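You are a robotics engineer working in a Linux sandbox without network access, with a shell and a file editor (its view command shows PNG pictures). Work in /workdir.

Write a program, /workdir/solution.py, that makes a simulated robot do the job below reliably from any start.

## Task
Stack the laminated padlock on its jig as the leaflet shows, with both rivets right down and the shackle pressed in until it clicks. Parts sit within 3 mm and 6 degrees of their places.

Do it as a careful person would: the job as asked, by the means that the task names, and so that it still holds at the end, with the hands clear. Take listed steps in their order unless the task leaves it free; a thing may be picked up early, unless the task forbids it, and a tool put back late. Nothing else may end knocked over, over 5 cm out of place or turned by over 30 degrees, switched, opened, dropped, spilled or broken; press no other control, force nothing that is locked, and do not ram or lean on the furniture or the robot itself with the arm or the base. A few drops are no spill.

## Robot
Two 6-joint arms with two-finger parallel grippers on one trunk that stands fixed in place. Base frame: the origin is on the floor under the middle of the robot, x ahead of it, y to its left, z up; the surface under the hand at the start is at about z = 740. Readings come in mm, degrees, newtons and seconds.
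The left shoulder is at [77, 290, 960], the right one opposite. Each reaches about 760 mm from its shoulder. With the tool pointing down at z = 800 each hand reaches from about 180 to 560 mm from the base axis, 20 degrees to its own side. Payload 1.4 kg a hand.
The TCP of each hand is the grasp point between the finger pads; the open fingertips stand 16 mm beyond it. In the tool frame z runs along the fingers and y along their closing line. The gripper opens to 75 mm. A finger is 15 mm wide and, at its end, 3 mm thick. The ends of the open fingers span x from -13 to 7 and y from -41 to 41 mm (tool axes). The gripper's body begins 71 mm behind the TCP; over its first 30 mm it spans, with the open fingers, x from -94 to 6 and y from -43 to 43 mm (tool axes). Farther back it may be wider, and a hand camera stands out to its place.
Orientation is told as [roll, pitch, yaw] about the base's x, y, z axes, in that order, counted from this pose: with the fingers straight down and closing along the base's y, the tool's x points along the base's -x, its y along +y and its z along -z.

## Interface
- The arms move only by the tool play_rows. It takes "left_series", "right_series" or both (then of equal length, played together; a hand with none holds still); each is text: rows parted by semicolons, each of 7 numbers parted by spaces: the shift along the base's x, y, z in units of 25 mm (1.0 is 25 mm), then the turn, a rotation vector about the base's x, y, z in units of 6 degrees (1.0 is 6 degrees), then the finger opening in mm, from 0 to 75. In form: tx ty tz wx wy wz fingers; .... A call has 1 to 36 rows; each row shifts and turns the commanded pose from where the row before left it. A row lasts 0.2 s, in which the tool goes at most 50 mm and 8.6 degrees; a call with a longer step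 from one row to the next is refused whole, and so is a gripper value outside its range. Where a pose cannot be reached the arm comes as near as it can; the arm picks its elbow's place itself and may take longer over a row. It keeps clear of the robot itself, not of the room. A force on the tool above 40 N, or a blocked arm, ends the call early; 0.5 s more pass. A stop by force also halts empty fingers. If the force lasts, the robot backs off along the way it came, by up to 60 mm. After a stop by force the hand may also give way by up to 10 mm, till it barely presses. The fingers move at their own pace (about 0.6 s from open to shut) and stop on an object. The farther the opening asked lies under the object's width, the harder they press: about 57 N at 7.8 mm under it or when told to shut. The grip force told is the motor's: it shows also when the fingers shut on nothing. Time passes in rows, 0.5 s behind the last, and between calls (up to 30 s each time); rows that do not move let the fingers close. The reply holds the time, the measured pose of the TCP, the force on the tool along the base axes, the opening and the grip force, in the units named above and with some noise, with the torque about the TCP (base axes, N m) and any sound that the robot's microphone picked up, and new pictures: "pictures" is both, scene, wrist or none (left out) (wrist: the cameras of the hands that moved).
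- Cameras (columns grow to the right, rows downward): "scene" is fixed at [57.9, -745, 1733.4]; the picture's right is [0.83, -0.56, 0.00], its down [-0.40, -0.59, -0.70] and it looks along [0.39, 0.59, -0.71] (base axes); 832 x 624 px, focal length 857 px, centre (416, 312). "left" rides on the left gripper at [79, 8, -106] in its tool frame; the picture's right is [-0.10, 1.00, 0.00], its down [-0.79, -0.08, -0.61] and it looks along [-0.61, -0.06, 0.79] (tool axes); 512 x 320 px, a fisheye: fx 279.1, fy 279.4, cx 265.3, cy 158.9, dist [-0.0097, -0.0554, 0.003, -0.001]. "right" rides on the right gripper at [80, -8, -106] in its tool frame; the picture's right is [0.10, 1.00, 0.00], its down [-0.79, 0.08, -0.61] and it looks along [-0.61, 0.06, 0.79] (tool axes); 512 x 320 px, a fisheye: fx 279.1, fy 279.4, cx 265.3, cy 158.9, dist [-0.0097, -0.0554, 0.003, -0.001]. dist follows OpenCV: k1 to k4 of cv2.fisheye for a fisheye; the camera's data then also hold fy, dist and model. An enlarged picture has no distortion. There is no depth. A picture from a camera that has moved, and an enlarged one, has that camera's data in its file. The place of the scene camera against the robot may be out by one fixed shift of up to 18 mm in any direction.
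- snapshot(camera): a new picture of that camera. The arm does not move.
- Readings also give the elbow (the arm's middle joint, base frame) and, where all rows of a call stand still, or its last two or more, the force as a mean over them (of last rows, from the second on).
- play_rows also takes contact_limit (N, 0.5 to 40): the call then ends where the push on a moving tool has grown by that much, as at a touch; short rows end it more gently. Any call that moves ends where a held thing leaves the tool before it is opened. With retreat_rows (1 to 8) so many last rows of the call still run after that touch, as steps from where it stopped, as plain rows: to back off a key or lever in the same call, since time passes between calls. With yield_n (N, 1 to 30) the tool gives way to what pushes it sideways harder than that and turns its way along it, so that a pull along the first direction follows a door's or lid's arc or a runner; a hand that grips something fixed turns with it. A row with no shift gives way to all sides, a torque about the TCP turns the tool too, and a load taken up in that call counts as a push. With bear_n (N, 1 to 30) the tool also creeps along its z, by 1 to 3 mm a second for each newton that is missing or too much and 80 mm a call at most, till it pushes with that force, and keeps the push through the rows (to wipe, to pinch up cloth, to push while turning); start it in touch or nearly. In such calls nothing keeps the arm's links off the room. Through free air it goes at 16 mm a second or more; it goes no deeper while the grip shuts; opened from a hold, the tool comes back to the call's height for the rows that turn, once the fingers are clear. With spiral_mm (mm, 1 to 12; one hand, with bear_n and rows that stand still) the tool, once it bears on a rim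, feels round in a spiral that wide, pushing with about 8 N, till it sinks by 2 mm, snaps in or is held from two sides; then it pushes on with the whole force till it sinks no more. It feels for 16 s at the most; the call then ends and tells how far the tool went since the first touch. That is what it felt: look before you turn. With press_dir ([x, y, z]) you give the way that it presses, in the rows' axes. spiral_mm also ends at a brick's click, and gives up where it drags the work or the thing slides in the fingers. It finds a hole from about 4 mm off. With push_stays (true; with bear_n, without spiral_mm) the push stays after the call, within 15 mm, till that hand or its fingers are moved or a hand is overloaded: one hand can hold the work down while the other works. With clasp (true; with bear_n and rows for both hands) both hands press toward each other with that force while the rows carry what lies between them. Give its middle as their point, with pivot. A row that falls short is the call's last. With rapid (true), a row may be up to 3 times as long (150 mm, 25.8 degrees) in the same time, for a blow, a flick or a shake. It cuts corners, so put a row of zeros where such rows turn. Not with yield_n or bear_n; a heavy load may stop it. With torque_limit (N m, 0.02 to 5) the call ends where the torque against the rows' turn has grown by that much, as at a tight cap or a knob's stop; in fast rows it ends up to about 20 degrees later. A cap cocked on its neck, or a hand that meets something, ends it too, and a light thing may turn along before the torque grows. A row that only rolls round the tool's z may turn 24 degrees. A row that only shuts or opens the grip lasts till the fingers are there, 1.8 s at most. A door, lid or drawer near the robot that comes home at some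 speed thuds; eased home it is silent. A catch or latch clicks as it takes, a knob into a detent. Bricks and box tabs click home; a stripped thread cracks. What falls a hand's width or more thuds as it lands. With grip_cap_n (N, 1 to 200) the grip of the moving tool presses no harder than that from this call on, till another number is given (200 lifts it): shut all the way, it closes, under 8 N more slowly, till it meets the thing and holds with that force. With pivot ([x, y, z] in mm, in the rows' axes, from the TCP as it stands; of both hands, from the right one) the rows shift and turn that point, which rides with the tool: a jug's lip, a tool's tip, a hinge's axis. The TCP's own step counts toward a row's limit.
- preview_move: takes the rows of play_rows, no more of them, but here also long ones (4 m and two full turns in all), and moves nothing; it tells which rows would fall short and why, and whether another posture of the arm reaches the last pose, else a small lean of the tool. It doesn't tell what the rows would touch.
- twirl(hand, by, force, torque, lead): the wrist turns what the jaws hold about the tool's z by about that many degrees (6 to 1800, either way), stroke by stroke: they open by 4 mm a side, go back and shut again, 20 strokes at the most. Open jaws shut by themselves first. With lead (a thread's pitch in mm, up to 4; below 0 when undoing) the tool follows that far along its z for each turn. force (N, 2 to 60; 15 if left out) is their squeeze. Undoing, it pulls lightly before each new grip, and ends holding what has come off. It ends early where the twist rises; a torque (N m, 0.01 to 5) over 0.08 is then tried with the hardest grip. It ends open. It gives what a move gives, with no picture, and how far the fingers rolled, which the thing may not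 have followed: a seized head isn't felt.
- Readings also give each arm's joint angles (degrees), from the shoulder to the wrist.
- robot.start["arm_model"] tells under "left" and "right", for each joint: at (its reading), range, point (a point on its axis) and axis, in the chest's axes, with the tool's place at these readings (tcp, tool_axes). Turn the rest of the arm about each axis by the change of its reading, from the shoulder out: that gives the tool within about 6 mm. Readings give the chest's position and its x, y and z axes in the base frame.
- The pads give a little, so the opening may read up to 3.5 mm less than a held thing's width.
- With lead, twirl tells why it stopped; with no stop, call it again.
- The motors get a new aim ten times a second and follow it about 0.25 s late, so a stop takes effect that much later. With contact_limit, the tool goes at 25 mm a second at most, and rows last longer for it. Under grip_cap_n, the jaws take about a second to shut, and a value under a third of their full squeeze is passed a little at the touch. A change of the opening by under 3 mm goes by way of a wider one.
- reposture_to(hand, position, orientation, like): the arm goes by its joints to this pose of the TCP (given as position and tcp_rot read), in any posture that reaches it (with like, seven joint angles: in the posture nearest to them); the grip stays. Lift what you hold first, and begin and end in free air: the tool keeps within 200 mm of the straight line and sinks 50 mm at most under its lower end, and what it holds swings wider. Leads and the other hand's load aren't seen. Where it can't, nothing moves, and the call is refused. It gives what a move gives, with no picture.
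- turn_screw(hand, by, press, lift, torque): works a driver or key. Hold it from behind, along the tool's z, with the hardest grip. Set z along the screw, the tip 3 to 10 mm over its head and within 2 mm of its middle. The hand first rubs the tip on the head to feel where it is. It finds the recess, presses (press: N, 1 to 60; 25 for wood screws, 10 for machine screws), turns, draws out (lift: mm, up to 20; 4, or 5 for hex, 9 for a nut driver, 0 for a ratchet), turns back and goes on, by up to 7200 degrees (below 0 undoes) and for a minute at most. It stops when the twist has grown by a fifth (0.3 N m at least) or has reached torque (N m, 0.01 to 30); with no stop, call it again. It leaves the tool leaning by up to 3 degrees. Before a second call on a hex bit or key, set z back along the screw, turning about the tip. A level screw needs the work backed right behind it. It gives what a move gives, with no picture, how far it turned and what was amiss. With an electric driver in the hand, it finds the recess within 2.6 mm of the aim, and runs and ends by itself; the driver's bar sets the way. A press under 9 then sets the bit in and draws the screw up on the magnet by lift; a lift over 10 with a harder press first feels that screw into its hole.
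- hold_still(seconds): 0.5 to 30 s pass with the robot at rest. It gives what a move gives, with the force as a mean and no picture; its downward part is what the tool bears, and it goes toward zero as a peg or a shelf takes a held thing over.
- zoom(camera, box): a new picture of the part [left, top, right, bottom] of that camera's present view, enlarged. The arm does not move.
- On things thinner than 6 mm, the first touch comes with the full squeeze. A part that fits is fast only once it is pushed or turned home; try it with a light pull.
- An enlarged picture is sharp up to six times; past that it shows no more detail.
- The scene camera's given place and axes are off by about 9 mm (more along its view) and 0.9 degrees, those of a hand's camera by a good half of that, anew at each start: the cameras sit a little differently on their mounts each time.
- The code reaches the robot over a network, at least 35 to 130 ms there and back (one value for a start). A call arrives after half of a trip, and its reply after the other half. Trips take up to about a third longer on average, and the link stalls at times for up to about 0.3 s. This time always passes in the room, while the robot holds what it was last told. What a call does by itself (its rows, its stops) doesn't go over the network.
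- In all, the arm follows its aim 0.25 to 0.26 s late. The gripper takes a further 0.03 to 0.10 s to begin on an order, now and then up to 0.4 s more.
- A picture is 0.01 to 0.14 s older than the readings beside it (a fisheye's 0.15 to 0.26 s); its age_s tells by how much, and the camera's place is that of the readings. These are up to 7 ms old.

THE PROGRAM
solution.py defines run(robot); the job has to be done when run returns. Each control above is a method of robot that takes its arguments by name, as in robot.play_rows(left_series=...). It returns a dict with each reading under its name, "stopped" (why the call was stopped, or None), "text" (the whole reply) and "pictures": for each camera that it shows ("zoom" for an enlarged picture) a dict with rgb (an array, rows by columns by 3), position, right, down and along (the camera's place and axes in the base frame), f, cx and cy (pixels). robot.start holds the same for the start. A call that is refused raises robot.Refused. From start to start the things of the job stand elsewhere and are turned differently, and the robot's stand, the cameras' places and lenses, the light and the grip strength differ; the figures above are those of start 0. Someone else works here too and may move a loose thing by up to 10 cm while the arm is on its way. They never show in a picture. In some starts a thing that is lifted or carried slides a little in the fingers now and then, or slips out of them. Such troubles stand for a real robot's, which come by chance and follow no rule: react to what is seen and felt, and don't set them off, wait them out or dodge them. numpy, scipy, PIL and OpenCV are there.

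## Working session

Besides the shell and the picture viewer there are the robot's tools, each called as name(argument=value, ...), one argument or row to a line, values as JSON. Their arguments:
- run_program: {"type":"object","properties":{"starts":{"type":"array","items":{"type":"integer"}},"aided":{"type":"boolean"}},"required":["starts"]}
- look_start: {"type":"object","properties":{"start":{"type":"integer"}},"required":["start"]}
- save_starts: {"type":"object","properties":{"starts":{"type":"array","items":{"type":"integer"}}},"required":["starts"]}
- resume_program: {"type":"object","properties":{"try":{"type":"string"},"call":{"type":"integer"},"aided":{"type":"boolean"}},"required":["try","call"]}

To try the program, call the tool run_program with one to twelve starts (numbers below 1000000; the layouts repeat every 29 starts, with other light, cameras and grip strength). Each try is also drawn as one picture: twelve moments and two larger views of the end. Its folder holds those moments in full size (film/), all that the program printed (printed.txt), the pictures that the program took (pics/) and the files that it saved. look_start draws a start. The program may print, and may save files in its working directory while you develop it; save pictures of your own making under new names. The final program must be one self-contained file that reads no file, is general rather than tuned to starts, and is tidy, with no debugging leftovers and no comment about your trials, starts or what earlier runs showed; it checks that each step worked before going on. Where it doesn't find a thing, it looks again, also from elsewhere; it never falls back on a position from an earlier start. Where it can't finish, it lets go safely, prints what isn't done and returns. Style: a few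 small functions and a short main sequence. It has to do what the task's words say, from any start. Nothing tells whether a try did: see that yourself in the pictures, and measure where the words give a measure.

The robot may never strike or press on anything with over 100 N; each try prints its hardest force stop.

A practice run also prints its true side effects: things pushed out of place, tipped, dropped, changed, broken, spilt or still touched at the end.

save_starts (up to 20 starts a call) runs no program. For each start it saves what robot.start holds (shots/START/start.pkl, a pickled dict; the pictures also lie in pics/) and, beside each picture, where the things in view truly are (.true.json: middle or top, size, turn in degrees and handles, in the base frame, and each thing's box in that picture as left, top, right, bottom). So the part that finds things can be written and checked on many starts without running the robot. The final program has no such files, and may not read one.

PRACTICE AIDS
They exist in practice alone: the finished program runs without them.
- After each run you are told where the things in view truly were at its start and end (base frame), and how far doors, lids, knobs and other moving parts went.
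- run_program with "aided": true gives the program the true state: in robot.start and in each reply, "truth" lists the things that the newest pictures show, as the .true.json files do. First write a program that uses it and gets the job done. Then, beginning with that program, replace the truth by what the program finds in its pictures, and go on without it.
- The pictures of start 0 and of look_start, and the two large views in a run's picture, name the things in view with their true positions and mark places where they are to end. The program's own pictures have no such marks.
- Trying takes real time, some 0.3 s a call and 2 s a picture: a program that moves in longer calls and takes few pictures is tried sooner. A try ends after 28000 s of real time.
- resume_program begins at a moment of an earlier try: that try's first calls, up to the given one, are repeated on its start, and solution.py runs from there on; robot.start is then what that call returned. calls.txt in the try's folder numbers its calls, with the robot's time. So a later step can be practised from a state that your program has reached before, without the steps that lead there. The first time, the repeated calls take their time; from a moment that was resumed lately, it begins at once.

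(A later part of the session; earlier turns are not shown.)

View /workdir/runs/016_start1/film.png

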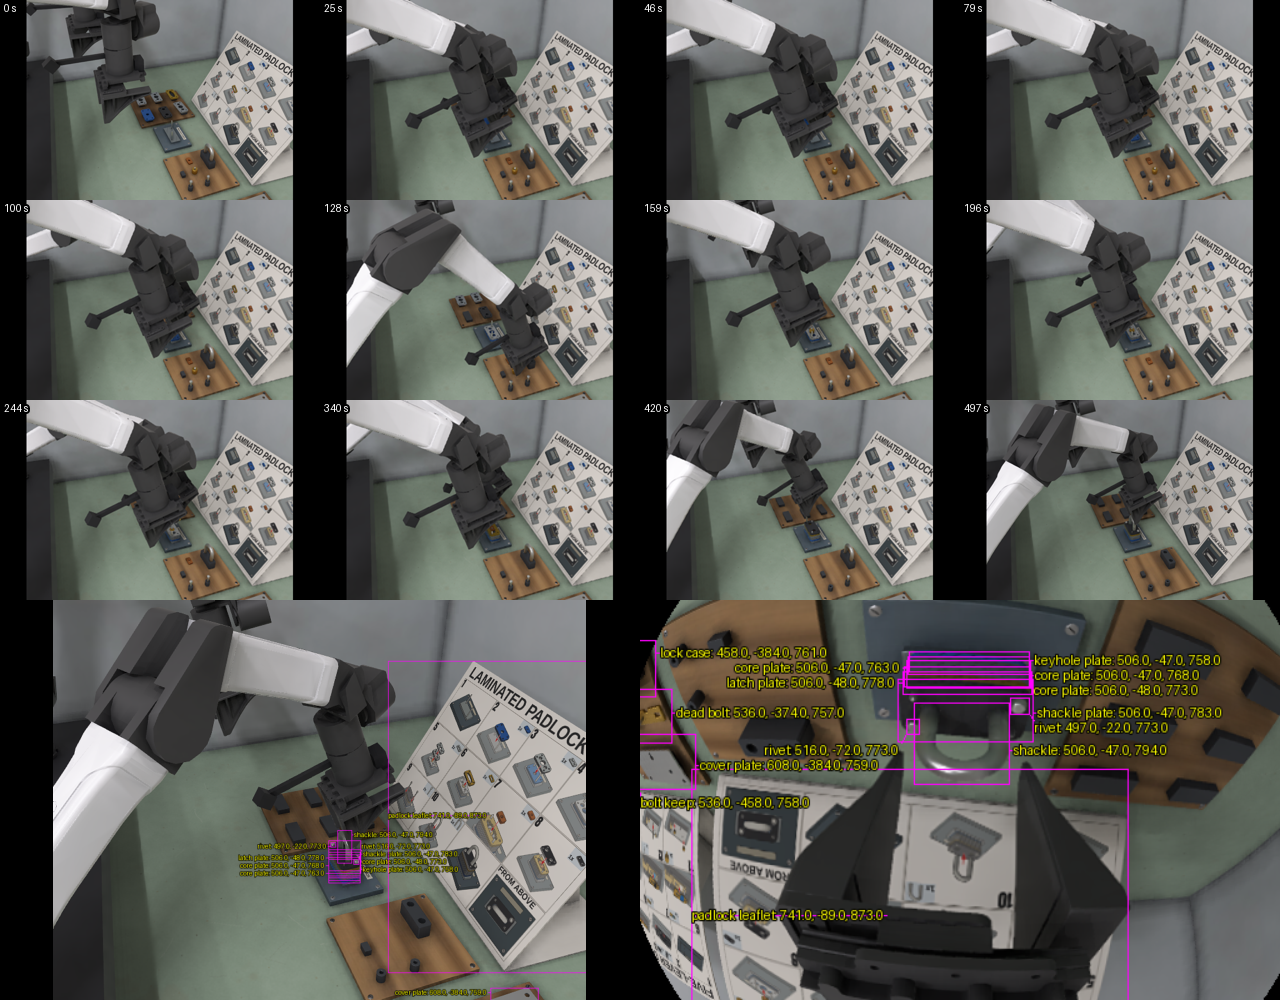

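```bash
cd /workdir && ls && cat build.sh lg.sh && wc -l dev/*.py && cat dev/p0_head.py dev/p1_geom.py dev/p2_fit.py
```

```text
__pycache__
build.sh
calib.py
dev
kin.py
lg.sh
lib.py
old
pics
plot.py
runs
shots
show.py
solution.py
start0
t1.py
t2.py
t3.py
t4.py
v.py
#!/bin/bash
# build.sh [STOP] [RESUME]  -> development build;  build.sh final -> clean build
cd /workdir
P="dev/p0_head.py dev/p1_geom.py dev/p2_fit.py dev/p3_shapes.py dev/p4_hand.py dev/p5_spot.py dev/p6_bench.py dev/p7_work.py"
if [ "$1" = final ]; then cat $P | grep -v '#D$' > solution.py
else (cat $P dev/draw.py; echo "STOP, RESUME = ${1:-99}, '${2:-}'"; cat dev/dbg.py) > solution.py; fi
python -m py_compile solution.py && wc -l solution.py
#!/bin/bash
# lg.sh RUN FROMSTEP TOSTEP [grep-pattern-to-drop]
f=$(ls -d runs/$1*|head -1)/log.txt
awk -v a=$2 -v b=$3 '/=== STEP/{s=$4} s>=a&&s<=b&&s!=""' $f | grep -vE "${4:-  play}" | sed -E 's/ +/ /g; s/\[ /[/g; s/ yaw -?[0-9.]+ tilt/ tilt/; s/\.0,/,/g; s/\.0\]/]/g; s/ error \[[^]]*\]//; s/ sag \[[^]]*\]//' | cut -c1-170
   45 dev/base0.py
   56 dev/dbg.py
   11 dev/draw.py
   22 dev/e1.py
   20 dev/e2.py
   14 dev/e3.py
   30 dev/e4.py
   13 dev/e5.py
   27 dev/e6.py
   45 dev/e7.py
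   17 dev/e8.py
   30 dev/jbase.py
   31 dev/p0_head.py
  136 dev/p1_geom.py
  147 dev/p2_fit.py
  162 dev/p3_shapes.py
  152 dev/p4_hand.py
   42 dev/p5_spot.py
  119 dev/p6_bench.py
  153 dev/p7_work.py
 1272 total
import copy
import itertools

import cv2
import numpy as np
from numpy.linalg import inv, norm
from scipy.spatial import ConvexHull
from scipy.spatial.transform import Rotation as Rot


DOWN = np.diag([-1., 1, -1])
JOINTS = [0, 1, 3, 4, 5, 6]
ROW_UNITS = np.array([25., 25, 25, 6, 6, 6])

TABLE = 741.5
PEDESTAL, PIN_TIPS, RISER = 6.2, 41.2, 10.
RIVET_STANDS, SHACKLE_STAND = [(-50, -48), (-2, -48)], (36.4, 24.2)
WOOD, STEEL = (150, 112, 76), (170, 172, 178)


SURE, FAIR = .55, .42
FRICTION = np.array([.1, .85, .45, .4, .3, .2])
STICKY = np.array([1, 6, 3, .3, .2, .03])
WEIGHTS = np.array([1, 1, .4, .4, .3, .5])
SLACK = np.array([.1, .15, .25, .25, .2, .1])


class Trouble(Exception):
    """Something that keeps a step from going on."""


# ---------------------------------------------------------------- geometry

def pose(p=(0, 0, 0), R=None):
    T = np.eye(4)
    T[:3, 3] = p
    if R is not None:
        T[:3, :3] = R
    return T


def turn(axis, degrees):
    return Rot.from_euler(axis, degrees, degrees=True).as_matrix()


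def apply(T, P):
    return np.asarray(P, float) @ T[:3, :3].T + T[:3, 3]


def unit(v):
    return v / (np.linalg.norm(v, axis=-1, keepdims=True) + 1e-12)


def nudge(T, step):
    """T shifted (mm) and turned (degrees) about its own axes."""
    return T @ pose(step[:3], Rot.from_rotvec(step[3:], degrees=True).as_matrix())


def between(A, B):
    """The step that nudges A onto B."""
    D = inv(A) @ B
    return np.r_[D[:3, 3], Rot.from_matrix(D[:3, :3]).as_rotvec(degrees=True)]


def moved(T, step):
    """T shifted (mm) and turned (degrees) about the room's axes, through its own origin."""
    return pose(T[:3, 3] + step[:3], Rot.from_rotvec(step[3:], degrees=True).as_matrix() @ T[:3, :3])


def offset(A, B):
    """The step that moves A onto B."""
    return np.r_[B[:3, 3] - A[:3, 3], Rot.from_matrix(B[:3, :3] @ A[:3, :3].T).as_rotvec(degrees=True)]


def tool_at(p, yaw=0., lean=0., roll=0.):
    """The tool at p, turned by yaw, its fingers leaning forward and sideways from straight down."""
    return pose(p, turn('z', yaw) @ turn('x', roll) @ turn('y', -lean) @ DOWN)


def yaw_of(T):
    return np.degrees(np.arctan2(-T[0, 1], T[1, 1]))


def tilt_of(T):
    return np.degrees(np.arccos(min(1, abs(T[2, 2]))))


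def rectangle(hx, hy, corner=0., at=(0, 0)):
    """Outline of a rectangle, anticlockwise, with rounded corners."""
    arc = np.radians([0, 30, 60, 90] if corner else [0])
    return np.vstack([np.c_[sx * (hx - corner) + corner * np.cos(arc + k * np.pi / 2),
                            sy * (hy - corner) + corner * np.sin(arc + k * np.pi / 2)]
                      for k, (sx, sy) in enumerate([(1, 1), (-1, 1), (-1, -1), (1, -1)])]) + at


def disc(r, at=(0, 0), n=12):
    a = np.arange(n) * 2 * np.pi / n
    return r * np.c_[np.cos(a), np.sin(a)] + at


def lifted(outline, z):
    return np.c_[outline, np.full(len(outline), float(z))]


class Solid:
    """A convex body, kept as its corners and its bounding planes."""

    def __init__(self, corners, planes=None):
        self.corners = np.asarray(corners, float)
        self.planes = np.unique(ConvexHull(corners).equations.round(6), axis=0) if planes is None else planes

    def at(self, T):
        return Solid(apply(T, self.corners), self.planes @ inv(T))

    def gap(self, P):
        return (P @ self.planes[:, :3].T + self.planes[:, 3]).max(1)

    def hides(self, eye, P, margin):
        """Which points lie behind the body, grown by margin, as seen from eye."""
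        a = self.planes[:, :3] @ eye + self.planes[:, 3] - margin
        b = (P - eye) @ self.planes[:, :3].T
        t = -a / np.where(np.abs(b) < 1e-9, 1e-9, b)
        enter, leave = np.where(b < 0, t, 0).max(1), np.where(b < 0, np.inf, t).min(1)
        clear = 1 - (2 * max(margin, 0) + 1) / np.linalg.norm(P - eye, axis=1)
        return (enter < leave) & (enter < clear)


def prism(outline, z0, z1):
    return Solid(np.vstack([lifted(outline, z0), lifted(outline, z1)]))


# Edge samples are rows of: point (3), direction (3), weight.

def lines(A, B, step=2., weight=1.):
    rows = [np.zeros((0, 7))]
    for a, b in zip(np.atleast_2d(A), np.atleast_2d(B)):
        n = int(np.linalg.norm(b - a) / step + .93) or 1
        P = a + (np.arange(n)[:, None] + .5) / n * (b - a)
        rows.append(np.c_[P, np.tile(unit(b - a), (n, 1)), np.full(n, weight)])
    return np.vstack(rows)


def loop(outline, z, step=2., weight=1.):
    P = lifted(outline, z)
    return lines(P, np.roll(P, -1, 0), step, weight)


def ring(r, at, z, n=16, weight=1.):
    u = disc(1, n=n)
    return np.c_[lifted(r * u + at, z), -u[:, 1], u[:, 0], np.zeros(n), np.full(n, weight)]


def facing(edges, eye):
    """Which samples of an anticlockwise level loop have their outer side toward eye."""
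    sight = eye - edges[:, :3]
    return edges[:, 4] * sight[:, 0] - edges[:, 3] * sight[:, 1] > 0


def rod(axis, r, eye, weight=1.):
    """Both contours of a round bar along a row of points."""
    along = unit(np.gradient(axis, axis=0))
    side = unit(np.cross(along, axis - eye)) * r
    return np.vstack([np.c_[axis + s * side, along, np.full(len(axis), weight)] for s in (1, -1)])


def upright(at, z0, z1, n):
    return np.linspace([*at, z0], [*at, z1], n)
# ---------------------------------------------------------------- fitting shapes to pictures

def camera_of(picture):
    axes = np.c_[picture['right'], picture['down'], picture['along']]
    return pose(picture['position'], Rot.from_matrix(axes).as_matrix())


def vivid(change):
    """A change of colour, with its hue weighted over its brightness."""
    return 2.65 * change - 1.65 * change.mean(-1, keepdims=True)


def peaks(response, count):
    """Flat indices of the highest local maxima of a map."""
    tops = np.flatnonzero(response == cv2.dilate(response, np.ones((5, 5))))
    return tops[np.argsort(-response.flat[tops])[:count]]


class View:
    """An undistorted picture. T is the camera's pose; blockers are the solids in its way, in its own axes."""

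    def __init__(self, picture):
        self.T = camera_of(picture)
        self.f, self.centre = picture['f'], np.array([picture['cx'], picture['cy']]) - .5
        self.rgb = np.asarray(picture['rgb'])[..., :3]
        self.size = np.array(self.rgb.shape[1::-1])
        self.image = cv2.GaussianBlur(np.log(self.rgb.astype(np.float32) + 25), (0, 0), .7)
        dx, dy = [vivid(2 * change) for change in np.gradient(self.image, axis=(1, 0))]
        xx, yy, xy = (dx * dx).mean(2), (dy * dy).mean(2), (dx * dy).mean(2)
        self.grain = np.dstack([xx - yy, 2 * xy]) / (xx + yy + .1 ** 2)[..., None]
        self.blockers = []

    def past(self, solids, margin):
        """The same view with more solids in its way."""
        view = copy.copy(self)
        view.blockers = self.blockers + [(solid.at(inv(self.T)), margin) for solid in solids]
        return view

    def pixels(self, P):
        C = apply(inv(self.T), P)
        return C[..., :2] / np.maximum(C[..., 2:], 1) * self.f + self.centre

    def sees(self, P):
        uv, C = self.pixels(P), apply(inv(self.T), P)
        ok = ((uv > 3) & (uv < self.size - 4)).all(1)
        for solid, margin in self.blockers:
            ok[ok] = ~solid.hides(np.zeros(3), C[ok], margin)
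        return ok

    def sample(self, uv, image=None):
        uv = uv.astype(np.float32)
        return cv2.remap(self.image if image is None else image, uv[..., 0], uv[..., 1],
                         cv2.INTER_LINEAR, borderMode=cv2.BORDER_REPLICATE)

    def edges_of(self, shape, T):
        """The samples of a shape that this view can see."""
        edges = shape(apply(inv(T), self.T[:3, 3]))
        return edges[self.sees(apply(T, edges[:, :3]))]

    def project(self, edges, T):
        uv = self.pixels(apply(T, edges[:, :3]))
        along = unit(self.pixels(apply(T, edges[:, :3] + .1 * edges[:, 3:6])) - uv)
        return uv, along[:, ::-1] * [1, -1]

    def match(self, uv, normal, spread):
        """For each sample, the offset along its normal to the likeliest edge, and that edge's strength."""
        offsets = np.arange(-int(2.5 * spread) - 3, int(2.5 * spread) + 4.)
        grid = uv[:, None] + offsets[:, None] * normal[:, None]
        side = normal[:, None, ::-1] * [1.3, -1.3]
        colour = (self.sample(grid - side) + self.sample(grid) + self.sample(grid + side)) / 3
        g = np.sqrt((vivid(colour[:, 2:] - colour[:, :-2]) ** 2).mean(2))
        before, here, after = g[:, :-2], g[:, 1:-1], g[:, 2:]
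        offsets = offsets[2:-2] + (after - before) / (2 * np.maximum(2 * here - before - after, 1e-6))
        strength = here ** 2 / (here ** 2 + .07 ** 2) * ((here >= before) & (here > after))
        best = (strength * here ** .3 * np.exp(-.5 * np.clip(offsets / spread, -9, 9) ** 2)).argmax(1)
        rows = np.arange(len(uv))
        return np.clip(offsets[rows, best], -99, 99), strength[rows, best]


def guesses(view, shape, T, give, count):
    """Poses about T at which the shape's edges run along the grain of the picture."""
    edges = view.edges_of(shape, T)
    if len(edges) < 10:
        return []
    edges = edges[::len(edges) // 250 + 1]
    uv, normal = view.project(edges, T)
    grain = np.c_[normal[:, 0] ** 2 - normal[:, 1] ** 2, 2 * normal.prod(1)] * edges[:, 6:]
    flow = np.array([100 * (view.pixels(apply(nudge(T, step / 100), edges[:, :3])) - uv).ravel() for step in np.diag(give)])
    modes, sizes, _ = np.linalg.svd(flow, full_matrices=False)
    sizes, found = sizes / len(uv) ** .5, [np.zeros(6)]
    for k, n, keep in ((0, 41, count), (2, 15, 1)):
        grid = np.stack(np.meshgrid(*[np.linspace(-2.6, 2.6, n)] * 2), -1).reshape(-1, 2) @ modes[:, k:k + 2].T
        blurred = cv2.GaussianBlur(view.grain, (0, 0), np.clip(max(2.6 * sizes[k] / n, .4 * sizes[k + 2]), 1, 7))
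        starts, found = found, []
        for steps in (start + grid for start in starts):
            response = (view.sample(uv + (steps @ flow).reshape(len(steps), -1, 2), blurred) * grain).sum((1, 2))
            found += list(steps[peaks((response * np.exp(-.02 * (steps ** 2).sum(1))).reshape(n, n), keep)])
    return [nudge(T, step * give) for step in found]


def fit(views, shape, T, give, spreads=(4, 3, 2, 1.5, 1, 1), anchor=None):
    """Moves T till the shape's edges lie on edges of the pictures; gives the pose and a score of 0 to 1.

    give is how far each of its shifts (mm) and turns (degrees) may be from the anchor pose."""
    anchor = T if anchor is None else anchor
    stiff = 1 / np.maximum(np.asarray(give, float), 1e-3) ** 2
    for spread in spreads:
        J, d, w = [], [], []
        for view in views:
            edges = view.edges_of(shape, T)
            if len(edges) < 4:
                continue
            uv, normal = view.project(edges, T)
            offset, strength = view.match(uv, normal, spread)
            M = inv(view.T) @ T
            C = apply(M, edges[:, :3])
            push = np.c_[normal, -(normal * C[:, :2]).sum(1) / C[:, 2]] * view.f / C[:, 2:] @ M[:3, :3]
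            J.append(np.c_[push, np.radians(np.cross(edges[:, :3], push))])
            d.append(offset)
            w.append(strength * edges[:, 6])
        if not J:
            return T, 0.
        J, d, w = np.vstack(J), np.concatenate(d), np.concatenate(w)
        step, away = np.zeros(6), between(anchor, T)
        for scale in np.array([1.5, 1, .7, .5, .5]) * spread:
            trust = w / (1 + ((d - J @ step) / scale) ** 2) ** 2 / (1 + .5 * spread ** 2)
            step = np.linalg.solve(J.T * trust @ J + np.diag(stiff), J.T @ (trust * d) - stiff * away)
        T = nudge(T, step)
    return T, score(views, shape, T)


def score(views, shape, T):
    """The share of the shape's visible edges that lie on edges of the pictures."""
    found, total = 0, 8
    for view in views:
        edges = view.edges_of(shape, T)
        if len(edges):
            offset, strength = view.match(*view.project(edges, T), 1.)
            found += edges[:, 6] @ (strength * np.exp(-.5 * (offset / .9) ** 2))
            total += edges[:, 6].sum()
    return found / total


def seek(views, shape, T, give, count=3):
    """Like fit, for a shape that may lie farther from T than its edges lie from other edges."""
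    starts = [T] + guesses(views[0], shape, T, np.asarray(give, float), count)
    return max((fit(views, shape, start, give, (6, 4, 3, 2, 1.5, 1, 1), T) for start in starts), key=lambda found: found[1])
```

```bash
cd /workdir && cat dev/p3_shapes.py dev/p4_hand.py
```

```text
# ---------------------------------------------------------------- what things look like
# A shape is a function that gives the edge samples which can be seen from a point, all in the thing's own axes.

def joined(*shapes):
    return lambda eye: np.vstack([shape(eye) if callable(shape) else shape for shape in shapes])


def placed(shape, T):
    def edges(eye):
        rows = shape(apply(inv(T), eye))
        return np.c_[apply(T, rows[:, :3]), rows[:, 3:6] @ T[:3, :3].T, rows[:, 6]]
    return edges


def behind(shape, solids, margin=-.4):
    def edges(eye):
        rows = shape(eye)
        for solid in solids:
            rows = rows[~solid.hides(eye, rows[:, :3], margin)]
        return rows
    return edges


def front(edges):
    return lambda eye: edges[facing(edges, eye)]


def block(outline, z0, z1, step=2.):
    return joined(loop(outline, z1, step), front(loop(outline, z0, step)))


def shaft(r, at, z0, z1, n=10):
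    return lambda eye: rod(upright(at, z0, z1, n), r, eye)


def can(r, at, z0, z1):
    return joined(ring(r, at, z1, 20), front(ring(r, at, z0, 20)), shaft(r, at, z0 + 1, z1 - 1, 8))


def fingers(opening):
    def one(side):
        def line(a, b, n):
            a, b = [np.array([x, side * (opening / 2 + y), z]) for x, y, z in (a, b)]
            return lines(a, b, norm(b - a) / n)
        return np.vstack([line((6, 2.99, 14.5), (6.2, 7.52, -11.4), 16), line((6.2, 7.52, -11.4), (6.5, 19.3, -40), 20),
                          line((6, 1.1, 16), (6, 2.1, 16), 3), line((4, 0, 15.8), (-4.5, 0, 15.8), 5),
                          line((-5.9, 0, 15.8), (-29.2, 0, -15), 24)])
    return joined(one(1), one(-1))


def finger_sections(opening, side):
    """Corners of the cuts through a finger, from its tip to the gripper's body."""
    cuts = [(16, -5.9, 3), (-12, -27, 7.6), (-41, -55, 19.6), (-64, -94, 27)]
    return np.array([[(x, side * (opening / 2 + y), z) for x in (6.2, far) for y in (0, thick)] for z, far, thick in cuts])


def gripper_solids(opening):
    cuts = [finger_sections(opening, side) for side in (1, -1)]
    return [Solid(np.vstack(cut[k:k + 2])) for cut in cuts for k in range(3)] + [prism(rectangle(50, 45, at=(-44, 0)), -101, -64)]


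def gripper_cloud(opening):
    """Points all over the fingers, the gripper's body and its camera."""
    points = [lifted(rectangle(22, 30, at=(79, 0)), -84), lifted(rectangle(50, 45, at=(-44, 0)), -64)]
    for side in (1, -1):
        cuts = finger_sections(opening, side)
        rails = np.vstack([np.linspace(a, b, 10) for a, b in zip(cuts, cuts[1:])])
        points.append(np.linspace(rails[:, :2], rails[:, 2:], 7).reshape(-1, 3))
    return np.vstack(points)


class Thing:
    """Something of known shape and colour, its y along its long side. T is its pose, board what it stands on."""

    def __init__(self, name, shape, solids, outline, top, colour):
        self.name, self.shape, self.solids, self.colour = name, shape, solids, np.log(np.add(colour, 25.))
        self.outline, self.top, self.T, self.board = outline, top, None, self
        self.width, self.length = np.ptp(outline, axis=0)
        self.round = self.length < self.width + .1

    def bodies(self):
        return [solid.at(self.T) for solid in self.solids]

    def corners(self, T=None):
        return apply(self.T if T is None else T, np.vstack([solid.corners for solid in self.solids]))

    def border(self):
        """Points just inside and just outside its top face."""
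        rim = loop(self.outline, self.top, self.width / 4)
        out = np.cross(rim[:, 3:6], [0, 0, 1]) * np.clip(self.width / 14, 2, 7)
        return rim[:, :3] - out, rim[:, :3] + out


def board(name, hx, hy, thickness, colour, shapes=(), solids=()):
    outline = rectangle(hx, hy)
    screws = [ring(3.5, at, .9, 12) for at in rectangle(hx - 6.8, hy - 6.8)]
    thing = Thing(name, joined(block(outline, -thickness, 0, 3.), *screws, *shapes),
                  [prism(outline, -thickness, 0), *solids], outline, 0, colour)
    thing.level = TABLE + thickness
    return thing


def make_jig():
    pedestal, pins = rectangle(15, 36), [(9.5, 25), (-9.5, -25)]
    shapes = [block(pedestal, 0, PEDESTAL), loop(rectangle(4.6, 31.3, at=(33.5, 0)), 0), *[shaft(2, at, 10, 38, 12) for at in pins]]
    return board('jig', 43.8, 57.8, 9.1, (85, 100, 115), shapes,
                 [prism(pedestal, 0, PEDESTAL), *[prism(disc(2, at, 6), 0, PIN_TIPS) for at in pins]])


def make_plate_tray():
    risers = [rectangle(10, 23, at=(x, y)) for x in (-64, 0, 64) for y in (-48, 48)]
    return board('plate tray', 97, 89, 6.4, WOOD, [], [prism(riser, 0, RISER) for riser in risers])


def make_parts_tray():
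    blocks = [(rectangle(5.2, 8, at=(-49.5, 0)), 0, 9.6), (rectangle(9.9, 28, at=SHACKLE_STAND), 0, 22.1)]
    return board('parts tray', 80, 75, 6.5, WOOD, [block(*b) for b in blocks] + [can(6.24, at, 0, 14.3) for at in RIVET_STANDS],
                 [prism(*b) for b in blocks] + [prism(disc(6.24, at), 0, 14.3) for at in RIVET_STANDS])


def make_plate(name, colour, *holes):
    outline = rectangle(16.5, 32, 7)
    layers = [front(loop(outline, z, 4., .3)) for z in (5 / 3, 10 / 3)]
    shape = joined(block(outline, 0, 5), *layers, *[ring(2.43, at, 5, 12) for at in rectangle(9.5, 25)], *holes)
    return Thing(name, shape, [prism(outline, 0, 5)], outline, 5, colour)


def make_plates():
    legs = [ring(5.27, (0, y), 5, 20) for y in (-17, 17)]
    half = np.array([(7.5, 12.1), (5.3, 12.1), (5.3, 18), (2.6, 22.3), (-2.6, 22.3), (-5.3, 18), (-5.3, 12.1), (-7.5, 12.1)])
    return [make_plate('keyhole plate', (50, 105, 195), ring(5.33, (0, 0), 5, 20)),
            *[make_plate('core plate', (160, 162, 170), ring(8.45, (0, 0), 5, 28), *legs) for _ in range(3)],
            make_plate('latch plate', (165, 135, 40), loop(np.vstack([half, -half]), 5)),
            make_plate('shackle plate', (55, 54, 58), *legs)]


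def make_cylinder():
    top = ring(7.38, (0, 0), 15, 28)
    shape = joined(shaft(7.9, (0, 0), 2, 13), front(ring(7.39, (0, 0), .27, 28)), lambda eye: top[~facing(top, eye)],
                   ring(2.03, (0, 0), 19.72, 12), shaft(2.48, (0, 0), 16, 19, 3), front(ring(2.48, (0, 0), 15, 12)))
    return Thing('lock cylinder', shape, [prism(disc(7.9), .5, 14.5), prism(disc(2.4, n=8), 14.5, 19.7)], disc(7.9), 15, (185, 140, 35))


def make_bar():
    outline = rectangle(6.94, 11.55, 2.75)
    return Thing('locking bar', joined(block(outline, 0, 4.3, 1.2), ring(3.2, (0, 0), 4.3)), [prism(outline, 0, 4.3)], outline, 4.3, (175, 100, 45))


def make_rivet():
    shape = joined(ring(3.08, (0, 0), 34, 14), front(ring(4.11, (0, 0), 30.62, 18)), shaft(1.92, (0, 0), 3, 28, 16))
    return Thing('rivet', shape, [prism(disc(4.1, n=8), 30.6, 33), prism(disc(1.9, n=8), 0, 30.6)], disc(4.1), 34, STEEL)


def make_shackle():
    bow = np.array([(0, 17 * np.cos(a), 42.9 + 17 * np.sin(a)) for a in np.linspace(0, np.pi, 25)])
    axis = np.vstack([upright((0, 17), 3, 41, 20), bow, upright((0, -17), 41, 3, 20)])
    ball = 4.7 * np.vstack([np.eye(3), -np.eye(3), unit(np.array(list(itertools.product((-1, 1), repeat=3))))])
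    knots = np.vstack([(0, 17, 4.7), bow[::6], (0, -17, 4.7)])
    solids = [Solid(np.vstack([a + ball, b + ball])) for a, b in zip(knots, knots[1:])]
    return Thing('shackle', lambda eye: rod(axis, 4.71, eye), solids, rectangle(4.7, 21.7), 60, STEEL)


# ---------------------------------------------------------------- the arms

class Hand:
    """One arm. The motors tell the pose read, which is off by error; aim is the pose last commanded.

    part is what the fingers hold, and hold its pose in the tool's axes."""

    def __init__(self, robot, side):
        self.robot, self.side, self.model = robot, side, robot.start['arm_model'][side]
        self.lens, self.sign = robot.start['pictures'][side], 1 if side == 'left' else -1
        self.grip, self.part, self.hold = 75, None, None
        self.error, self.sag, self.skew = np.zeros(6), np.zeros(6), pose()
        self.note(robot.start)
        self.aim = self.located_at = self.read
        self.mount = inv(self.read) @ camera_of(self.lens)

    @property
    def T(self):
        return moved(self.read, self.error)

    def note(self, reply):
        self.reply, self.opening = reply, reply[self.side + '_opening']
        self.joints = np.array(reply[self.side + '_joint angles'], float)
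        self.read = pose(reply[self.side + '_position'], turn('xyz', reply[self.side + '_tcp_rot']) @ DOWN)
        self.carry()

    def carry(self):
        if self.part:
            self.part.T = self.T @ self.hold

    def chain(self, joints):
        """The tool's pose at these joint angles, and its Jacobian in mm and degrees."""
        model, T, axes = self.model, pose(self.reply['chest position']), []
        for i in JOINTS:
            axis, point = unit(np.array(model['axis'][i], float)), np.array(model['point'][i], float)
            axes.append((T[:3, :3] @ axis, apply(T, point)))
            R = Rot.from_rotvec(axis * (joints[i] - model['at'][i]), degrees=True).as_matrix()
            T = T @ pose(point - R @ point, R)
        T = T @ pose(model['tcp'], Rot.from_matrix(np.transpose(model['tool_axes'])).as_matrix())
        return T, np.array([[*np.radians(np.cross(axis, T[:3, 3] - point)), *axis] for axis, point in axes]).T

    def reaches(self, goal, bend=40.):
        """Whether the arm gets there with its joints off their limits and its elbow bent by at least bend."""
        goal, joints = moved(goal, -self.error), np.array(self.model['at'], float)
        low, high = (np.array(self.model['range'], float) + [4, -4])[JOINTS].T
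        low[2] = bend
        for _ in range(25):
            T, J = self.chain(joints)
            if norm(offset(T, goal)) < .2:
                return True
            joints[JOINTS] = np.clip(joints[JOINTS] + np.clip(np.linalg.solve(J, offset(T, goal)), -20, 20), low, high)
        return False

    def play(self, poses, **options):
        rows = []
        for T in poses:
            rows.append(' '.join(f'{v:.5f}' for v in [*offset(self.aim, T) / ROW_UNITS, self.grip]))
            self.aim = T
        self.note(self.robot.play_rows(**{self.side + '_series': ';'.join(rows)}, **options))
        log('  play', self.side[0], len(rows), 'read-aim', offset(self.aim, self.read), 'F', np.array(self.reply[self.side + '_wrist_force']), 'open', self.opening, self.reply['stopped'] or '', sound(self.reply))  #D
        if self.reply['stopped'] or norm(offset(self.aim, self.read)[:3]) > 40:
            self.aim = self.read
            raise Trouble(f"the {self.side} arm was stopped ({self.reply['stopped']})")

    def path(self, corners, pace):
        """Poses a row apart on straight lines through the corners."""
        poses = [self.aim]
        for corner in corners:
            start, step = poses[-1], offset(poses[-1], corner)
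            n = int(max(norm(step[:3]) / pace, norm(step[3:]) / 5)) + 1
            poses += [moved(start, step * (k + 1) / n) for k in range(n)]
        return poses[1:] + poses[-1:]

    def aim_for(self, goal, start):
        """The command that brings the tool from start to goal against its joints' sag and friction."""
        J = self.chain(self.joints)[1]
        way = np.linalg.solve(J, offset(start, goal))
        return moved(moved(goal, -self.error), J @ (self.sag + .8 * FRICTION * np.tanh(way / SLACK)))

    def go(self, *goals, pace=25.):
        poses = self.path([self.aim_for(goal, start) for start, goal in zip((self.T, *goals), goals)], pace)
        for k in range(0, len(poses), 36):
            self.play(poses[k:k + 36])

    def miss(self, goal):
        return norm(offset(self.T, goal) * WEIGHTS)

    def settle(self, goal, within, rounds=5):
        """Moves to a goal nearby and corrects till the readings are within so many mm of it.

        The last corrections fall mostly to the wrist, which sticks less than shoulder and elbow."""
        wanted = None
        for k in range(rounds):
            if self.miss(goal) < within:
                break
            J = self.chain(self.joints)[1]
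            if wanted is not None:
                self.sag += .3 * np.clip(np.linalg.solve(J, offset(self.T, wanted)), -.4, .4)
            A = J * WEIGHTS[:, None]
            way = np.linalg.solve(A.T @ A + np.diag(STICKY / (1 + self.miss(goal) ** 2 / 4)), A.T @ (offset(self.T, goal) * WEIGHTS))
            wanted = moved(self.T, J @ way)
            self.go(wanted, pace=12.)
        log(' settle', k, offset(goal, self.T), 'sag', self.sag)  #D

    def fingers_to(self, opening):
        self.grip = opening
        self.play([self.aim] * 3)

    def box_for(self, points):
        """The part of the fisheye picture that holds these points of the room."""
        points = apply(inv(self.T @ self.skew @ self.mount), points)
        radial = norm(points[:, :2], axis=1, keepdims=True) + 1e-9
        angle = np.arctan2(radial, points[:, 2:])
        bent = angle * np.polyval([*self.lens['dist'][::-1], 1], angle ** 2)
        uv = np.clip(self.lens['f'] * bent * points[:, :2] / radial + [self.lens['cx'], self.lens['cy']], 0, [512, 320])
        middle, half = (uv.min(0) + uv.max(0)) / 2, np.maximum(np.ptp(uv, axis=0) / 2, 40)
        return [int(v) for v in np.r_[np.maximum(middle - half, 0), np.minimum(middle + half, [512, 320])]]

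    def look(self, points):
        """An enlarged view of these points of the room, taken with the arm at rest."""
        for _ in range(3):
            view = View(self.robot.zoom(camera=self.side, box=self.box_for(points))['pictures']['zoom'])
            creep = view.T[:3, 3] - (self.read @ self.mount)[:3, 3]
            log('  creep', creep)  #D
            if norm(creep) < 1:
                break
            self.note(self.robot.hold_still(seconds=.5))
        self.read = moved(self.read, np.r_[creep, 0, 0, 0])
        self.carry()
        view.T = self.T @ self.skew @ inv(self.read) @ view.T
        return view.past([solid.at(self.T) for solid in gripper_solids(self.opening)], 1.)

    def calibrate(self):
        """Finds how the camera sits on the gripper from a view of the open fingers."""
        for _ in range(3):
            view = self.look(apply(self.T, [(6, y, z) for y in (-65, 65) for z in (-30, 30)]))
            view.blockers = []
            T, quality = seek([view], fingers(75), self.T, [6, 6, 6, .35, .35, .35], 6)
            show(view, [(fingers(75), T)], 'self %.2f' % quality, between(self.T, T))  #D
            if quality > .55:
                self.skew = inv(T) @ self.T @ self.skew
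                return
            self.go(moved(self.T, np.array([10, 25 * self.sign, -10, 0, 0, 0])))
        raise Trouble(f'the {self.side} camera does not show its fingers')

    def correct(self, view, seen, true):
        """Takes in that what the view shows at the pose seen is at the pose true."""
        self.error, self.located_at = offset(self.read, true @ inv(seen) @ self.T), self.read
        view.T = true @ inv(seen) @ view.T
        self.carry()
```

```bash
cd /workdir && cat dev/p5_spot.py dev/p6_bench.py
```

```text
# ---------------------------------------------------------------- finding things

def bodies_of(things):
    return [body for thing in things for body in thing.bodies()]


def box_about(p, hx, hy):
    return lifted(rectangle(hx, hy, at=p[:2]), p[2])


def colour_matches(view, thing, level, middle, reach):
    """Level poses within reach of middle at which the thing's top face stands out by its colour."""
    pitch = np.clip(thing.width / 14, 1.5, 3)
    n = 2 * int(reach / pitch) + 1
    grid = np.stack(np.meshgrid(*[(np.arange(n) - n // 2) * pitch] * 2), -1).reshape(-1, 2) + middle[:2]
    P = lifted(grid, level + thing.top)
    shade = view.sample(view.pixels(P).reshape(n, n, 2)) - thing.colour
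    grey = shade.mean(2, keepdims=True)
    unlike = ((shade - grey) ** 2).sum(2) / (.12 + .2 * thing.colour.std()) ** 2 + (grey[..., 0] / .45) ** 2
    plan = np.float32(np.where(view.sees(P).reshape(n, n), np.exp(-.5 * unlike), .15))
    yaws, maps = [0] if thing.round else np.arange(-85, 91, 5), []
    for yaw in yaws:
        shifts = np.round(np.array(thing.border()) @ turn('z', yaw).T / pitch).astype(int)
        pad = np.abs(shifts).max()
        padded = np.pad(plan, pad, constant_values=.15)
        inside, outside = [sum(padded[pad + y:, pad + x:][:n, :n] for x, y, _ in shift) / len(shift) for shift in shifts]
        maps.append(inside - outside)
    best, response = np.argmax(maps, 0), np.max(maps, 0)
    return [(response.flat[k], pose([*grid[k], level], turn('z', yaws[best.flat[k]]))) for k in peaks(response, 6)]


def rests(thing, T, solids):
    """Whether something bears the thing at T, and nothing else is in its place."""
    under, within = apply(T, [(0, 0, -1.5)]), apply(T, lifted(.5 * thing.outline, 2.5))
    borne = under[0, 2] < TABLE or any(solid.gap(under)[0] < 2 for solid in solids)
    return borne and all(solid.gap(within).min() > 0 for solid in solids)


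def best_fit(view, thing, starts, give):
    return max([seek([view], thing.shape, T, give, 2) for T in starts] or [(None, 0)], key=lambda found: found[1])


class Bench:
    """The two hands and all that is known about the things before them."""

    def __init__(self, robot):
        self.left, self.right = Hand(robot, 'left'), Hand(robot, 'right')
        self.jig, self.plate_tray, self.parts_tray = make_jig(), make_plate_tray(), make_parts_tray()
        self.plates = make_plates()
        self.smalls = [make_rivet(), make_rivet(), make_shackle(), make_cylinder(), make_bar()]
        self.stands = dict(zip(self.smalls, [*RIVET_STANDS, SHACKLE_STAND]))
        self.things = [self.jig, self.plate_tray, self.parts_tray, *self.plates, *self.smalls]

    def known(self, but=None):
        return [thing for thing in self.things if thing.T is not None and thing is not but]

    def near(self, point, reach, but=None):
        return [thing for thing in self.known(but) if norm(thing.T[:2, 3] - point[:2]) < reach + thing.length * .6]

    def lookouts(self, hand):
        """Takes the hand from one lookout over its side of the table to the next."""
        y = 50 if hand is self.left else -130
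        for dx, dy, lean in ((0, 0, 15), (0, 60, 15), (0, -60, 20), (-70, 0, 10), (50, 0, 30)):
            self.travel(hand, tool_at((424 + dx, y + dy * hand.sign, 950), 0, lean))
            yield np.array([515, y + dy * hand.sign, TABLE])

    def find_board(self, hand, view, board, middle):
        """Finds a board anywhere in the view and sets the hand's error by it."""
        starts = [T for _, T in colour_matches(view, board, board.level, middle, 230)[:3]]
        T, quality = best_fit(view, board, starts, [6, 6, 10, 3, 3, 3])
        show(view, [(board.shape, T)], f'{board.name} {quality:.2f}', between(pose(), T))  #D
        if quality < SURE:
            return False
        if board.T is None:
            board.T = pose([*T[:2, 3], board.level], turn('z', yaw_of(T)))
        hand.correct(view, T, board.T)
        return True

    def find_part(self, view, part, middle, reach):
        """Finds a part in its stand, or lying within reach of middle."""
        solids = bodies_of(self.near(middle, reach, part))
        if part in self.stands:
            starts, give = [self.parts_tray.T @ pose([*self.stands[part], 0])], [1, 1, .5, 2.5, 2.5, 0 if part.round else 2]
        else:
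            levels = (TABLE, self.parts_tray.level, self.parts_tray.level + RISER)
            matches = [m for level in levels for m in colour_matches(view, part, level, middle, reach) if rests(part, m[1], solids)]
            matches.sort(key=lambda match: -match[0])
            starts, give = [T for response, T in matches[:4] if response > .5 * matches[0][0]], [2, 2, .1, 0, 0, 0 if part.round else 5]
        view = view.past(solids, -.8)
        T, quality = best_fit(view, part, starts, give)
        if starts and quality < SURE and not part.round:
            T, quality = best_fit(view, part, starts, [3, 3, 3, 15, 15, 10])
        show(view, [(part.shape, T)] if starts else [], f'{part.name} {quality:.2f}', between(pose(), T) if starts else '', len(starts), truth(part, T))  #D
        part.T = T if quality > FAIR else None
        return part.T is not None

    def survey(self, hand, tray, parts):
        """Finds the jig, a tray and the parts that belong on it."""
        for part in parts:
            part.T = None
        for middle in self.lookouts(hand):
            view = hand.look(box_about(middle, 120, 190))
            if self.find_board(hand, view, self.jig, middle) & self.find_board(hand, view, tray, middle):
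                view = hand.look(box_about(tray.T[:3, 3], tray.width / 2 + 10, tray.length / 2 + 10))
                self.locate(hand, view, [tray])
                if all([self.find_part(view, part, tray.T[:3, 3], 150) for part in parts if part.T is None]):
                    return
        raise Trouble('not found: ' + ', '.join(thing.name for thing in (self.jig, tray, *parts) if thing.T is None))

    def locate(self, hand, view, things):
        """Sets the hand's error by known things in the view."""
        tool, doubt = hand.T, 1.2 + min(norm(offset(hand.located_at, hand.read) * [1, 1, 1, 3, 3, 3]) / 25, 6)
        shape = behind(joined(*[placed(thing.shape, thing.T) for thing in things]), bodies_of(things))
        edges = placed(shape, inv(tool))(apply(inv(tool), view.T[:3, 3]))
        clear = view.past(hand.part.bodies(), 1.5) if hand.part else view
        T, quality = seek([clear], lambda eye: edges, tool, doubt * np.array([1, 1, 1, .3, .3, .3]))
        view.drawn = getattr(view, 'drawn', []) + [(lambda eye: edges, T, copy.copy(clear))]; log(' locate %.2f doubt %.1f' % (quality, doubt), offset(T, tool), 'error', hand.error)  #D
        if quality > FAIR:
            hand.correct(view, T, tool)
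        return quality > FAIR

    def refit(self, view, part, tight, loose):
        """The part's pose near where it was thought to be; it takes a clearly better fit to believe a large change."""
        view = view.past(bodies_of(self.near(part.T[:3, 3], 60, part)), -.4)
        spin = [1, 1, 1, 1, 1, not part.round]
        T, quality = seek([view], part.shape, part.T, np.multiply(tight, spin), 1)
        far, better = seek([view], part.shape, part.T, np.multiply(loose, spin))
        log(' refit', part.name, '%.2f' % quality, between(part.T, T), '%.2f' % better, between(part.T, far))  #D
        T, quality = (far, better) if better > quality + .06 else (T, quality)
        view.drawn = getattr(view, 'drawn', []) + [(part.shape, T, copy.copy(view))]; DRAWN[:] = view.drawn[-1:]  #D
        return T if quality > FAIR else None

    def watch(self, hand, part, goal, guide=None):
        """Looks at a part and at the pose goal; renews the hand's error and the part's pose."""
        view = hand.look(np.vstack([part.corners(), part.corners(goal), box_about(goal[:3, 3], 22, 40)]))
        if hand.part:
            T = self.refit(view, part, [.7, .3, .7, .5, 1.2, .4], [3, 1, 3, 2, 8, 1.5])
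            if T is not None:
                hand.hold, part.T = inv(hand.T) @ T, T
        located = self.locate(hand, view, self.near(goal[:3, 3], 70, hand.part))
        if located and guide in self.plates:
            guide.T = fit([view.past(bodies_of(self.near(goal[:3, 3], 30, guide)), -.4)], guide.shape, guide.T, [.4, .4, 0, 0, 0, .6])[0]
            log(' guide', between(self.jig.T, guide.T)); view.drawn.append((guide.shape, guide.T, view.past(bodies_of(self.near(goal[:3, 3], 30, guide)), -.4)))  #D
        if not hand.part:
            T = self.refit(view, part, [1, 1, .1, .2, .2, 1.5], [4, 4, 2, 5, 5, 6])
            part.T = part.T if T is None else T
        show(view, DRAWN + view.drawn, part.name, 'at', between(goal, part.T), truth(part, part.T))  #D
        if T is None or not located:
            raise Trouble(f'the {part.name} is not seen where it should be')

    def travel(self, hand, goal):
        """Takes the hand to goal, over all that stands between."""
        start, load = hand.T, np.vstack([gripper_cloud(hand.grip)[8:], *([hand.part.corners(hand.hold)] if hand.part else [])])
        line = np.linspace(start[:3, 3], goal[:3, 3], 8)
        top = max([thing.corners()[:, 2].max() for p in line for thing in self.near(p, 60, hand.part)] + [TABLE]) + 22
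        over = [moved(T, np.eye(6)[2] * max(0, top - apply(T, load)[:, 2].min())) for T in (start, goal)]
        if not all(hand.reaches(T, 20) for T in (over[1], goal)):
            raise Trouble(f'the {hand.side} arm cannot reach {goal[:3, 3].round()}')
        hand.go(*[T for T, end in zip(over, (start, goal)) if T[2, 3] > end[2, 3] + 1], goal)
```

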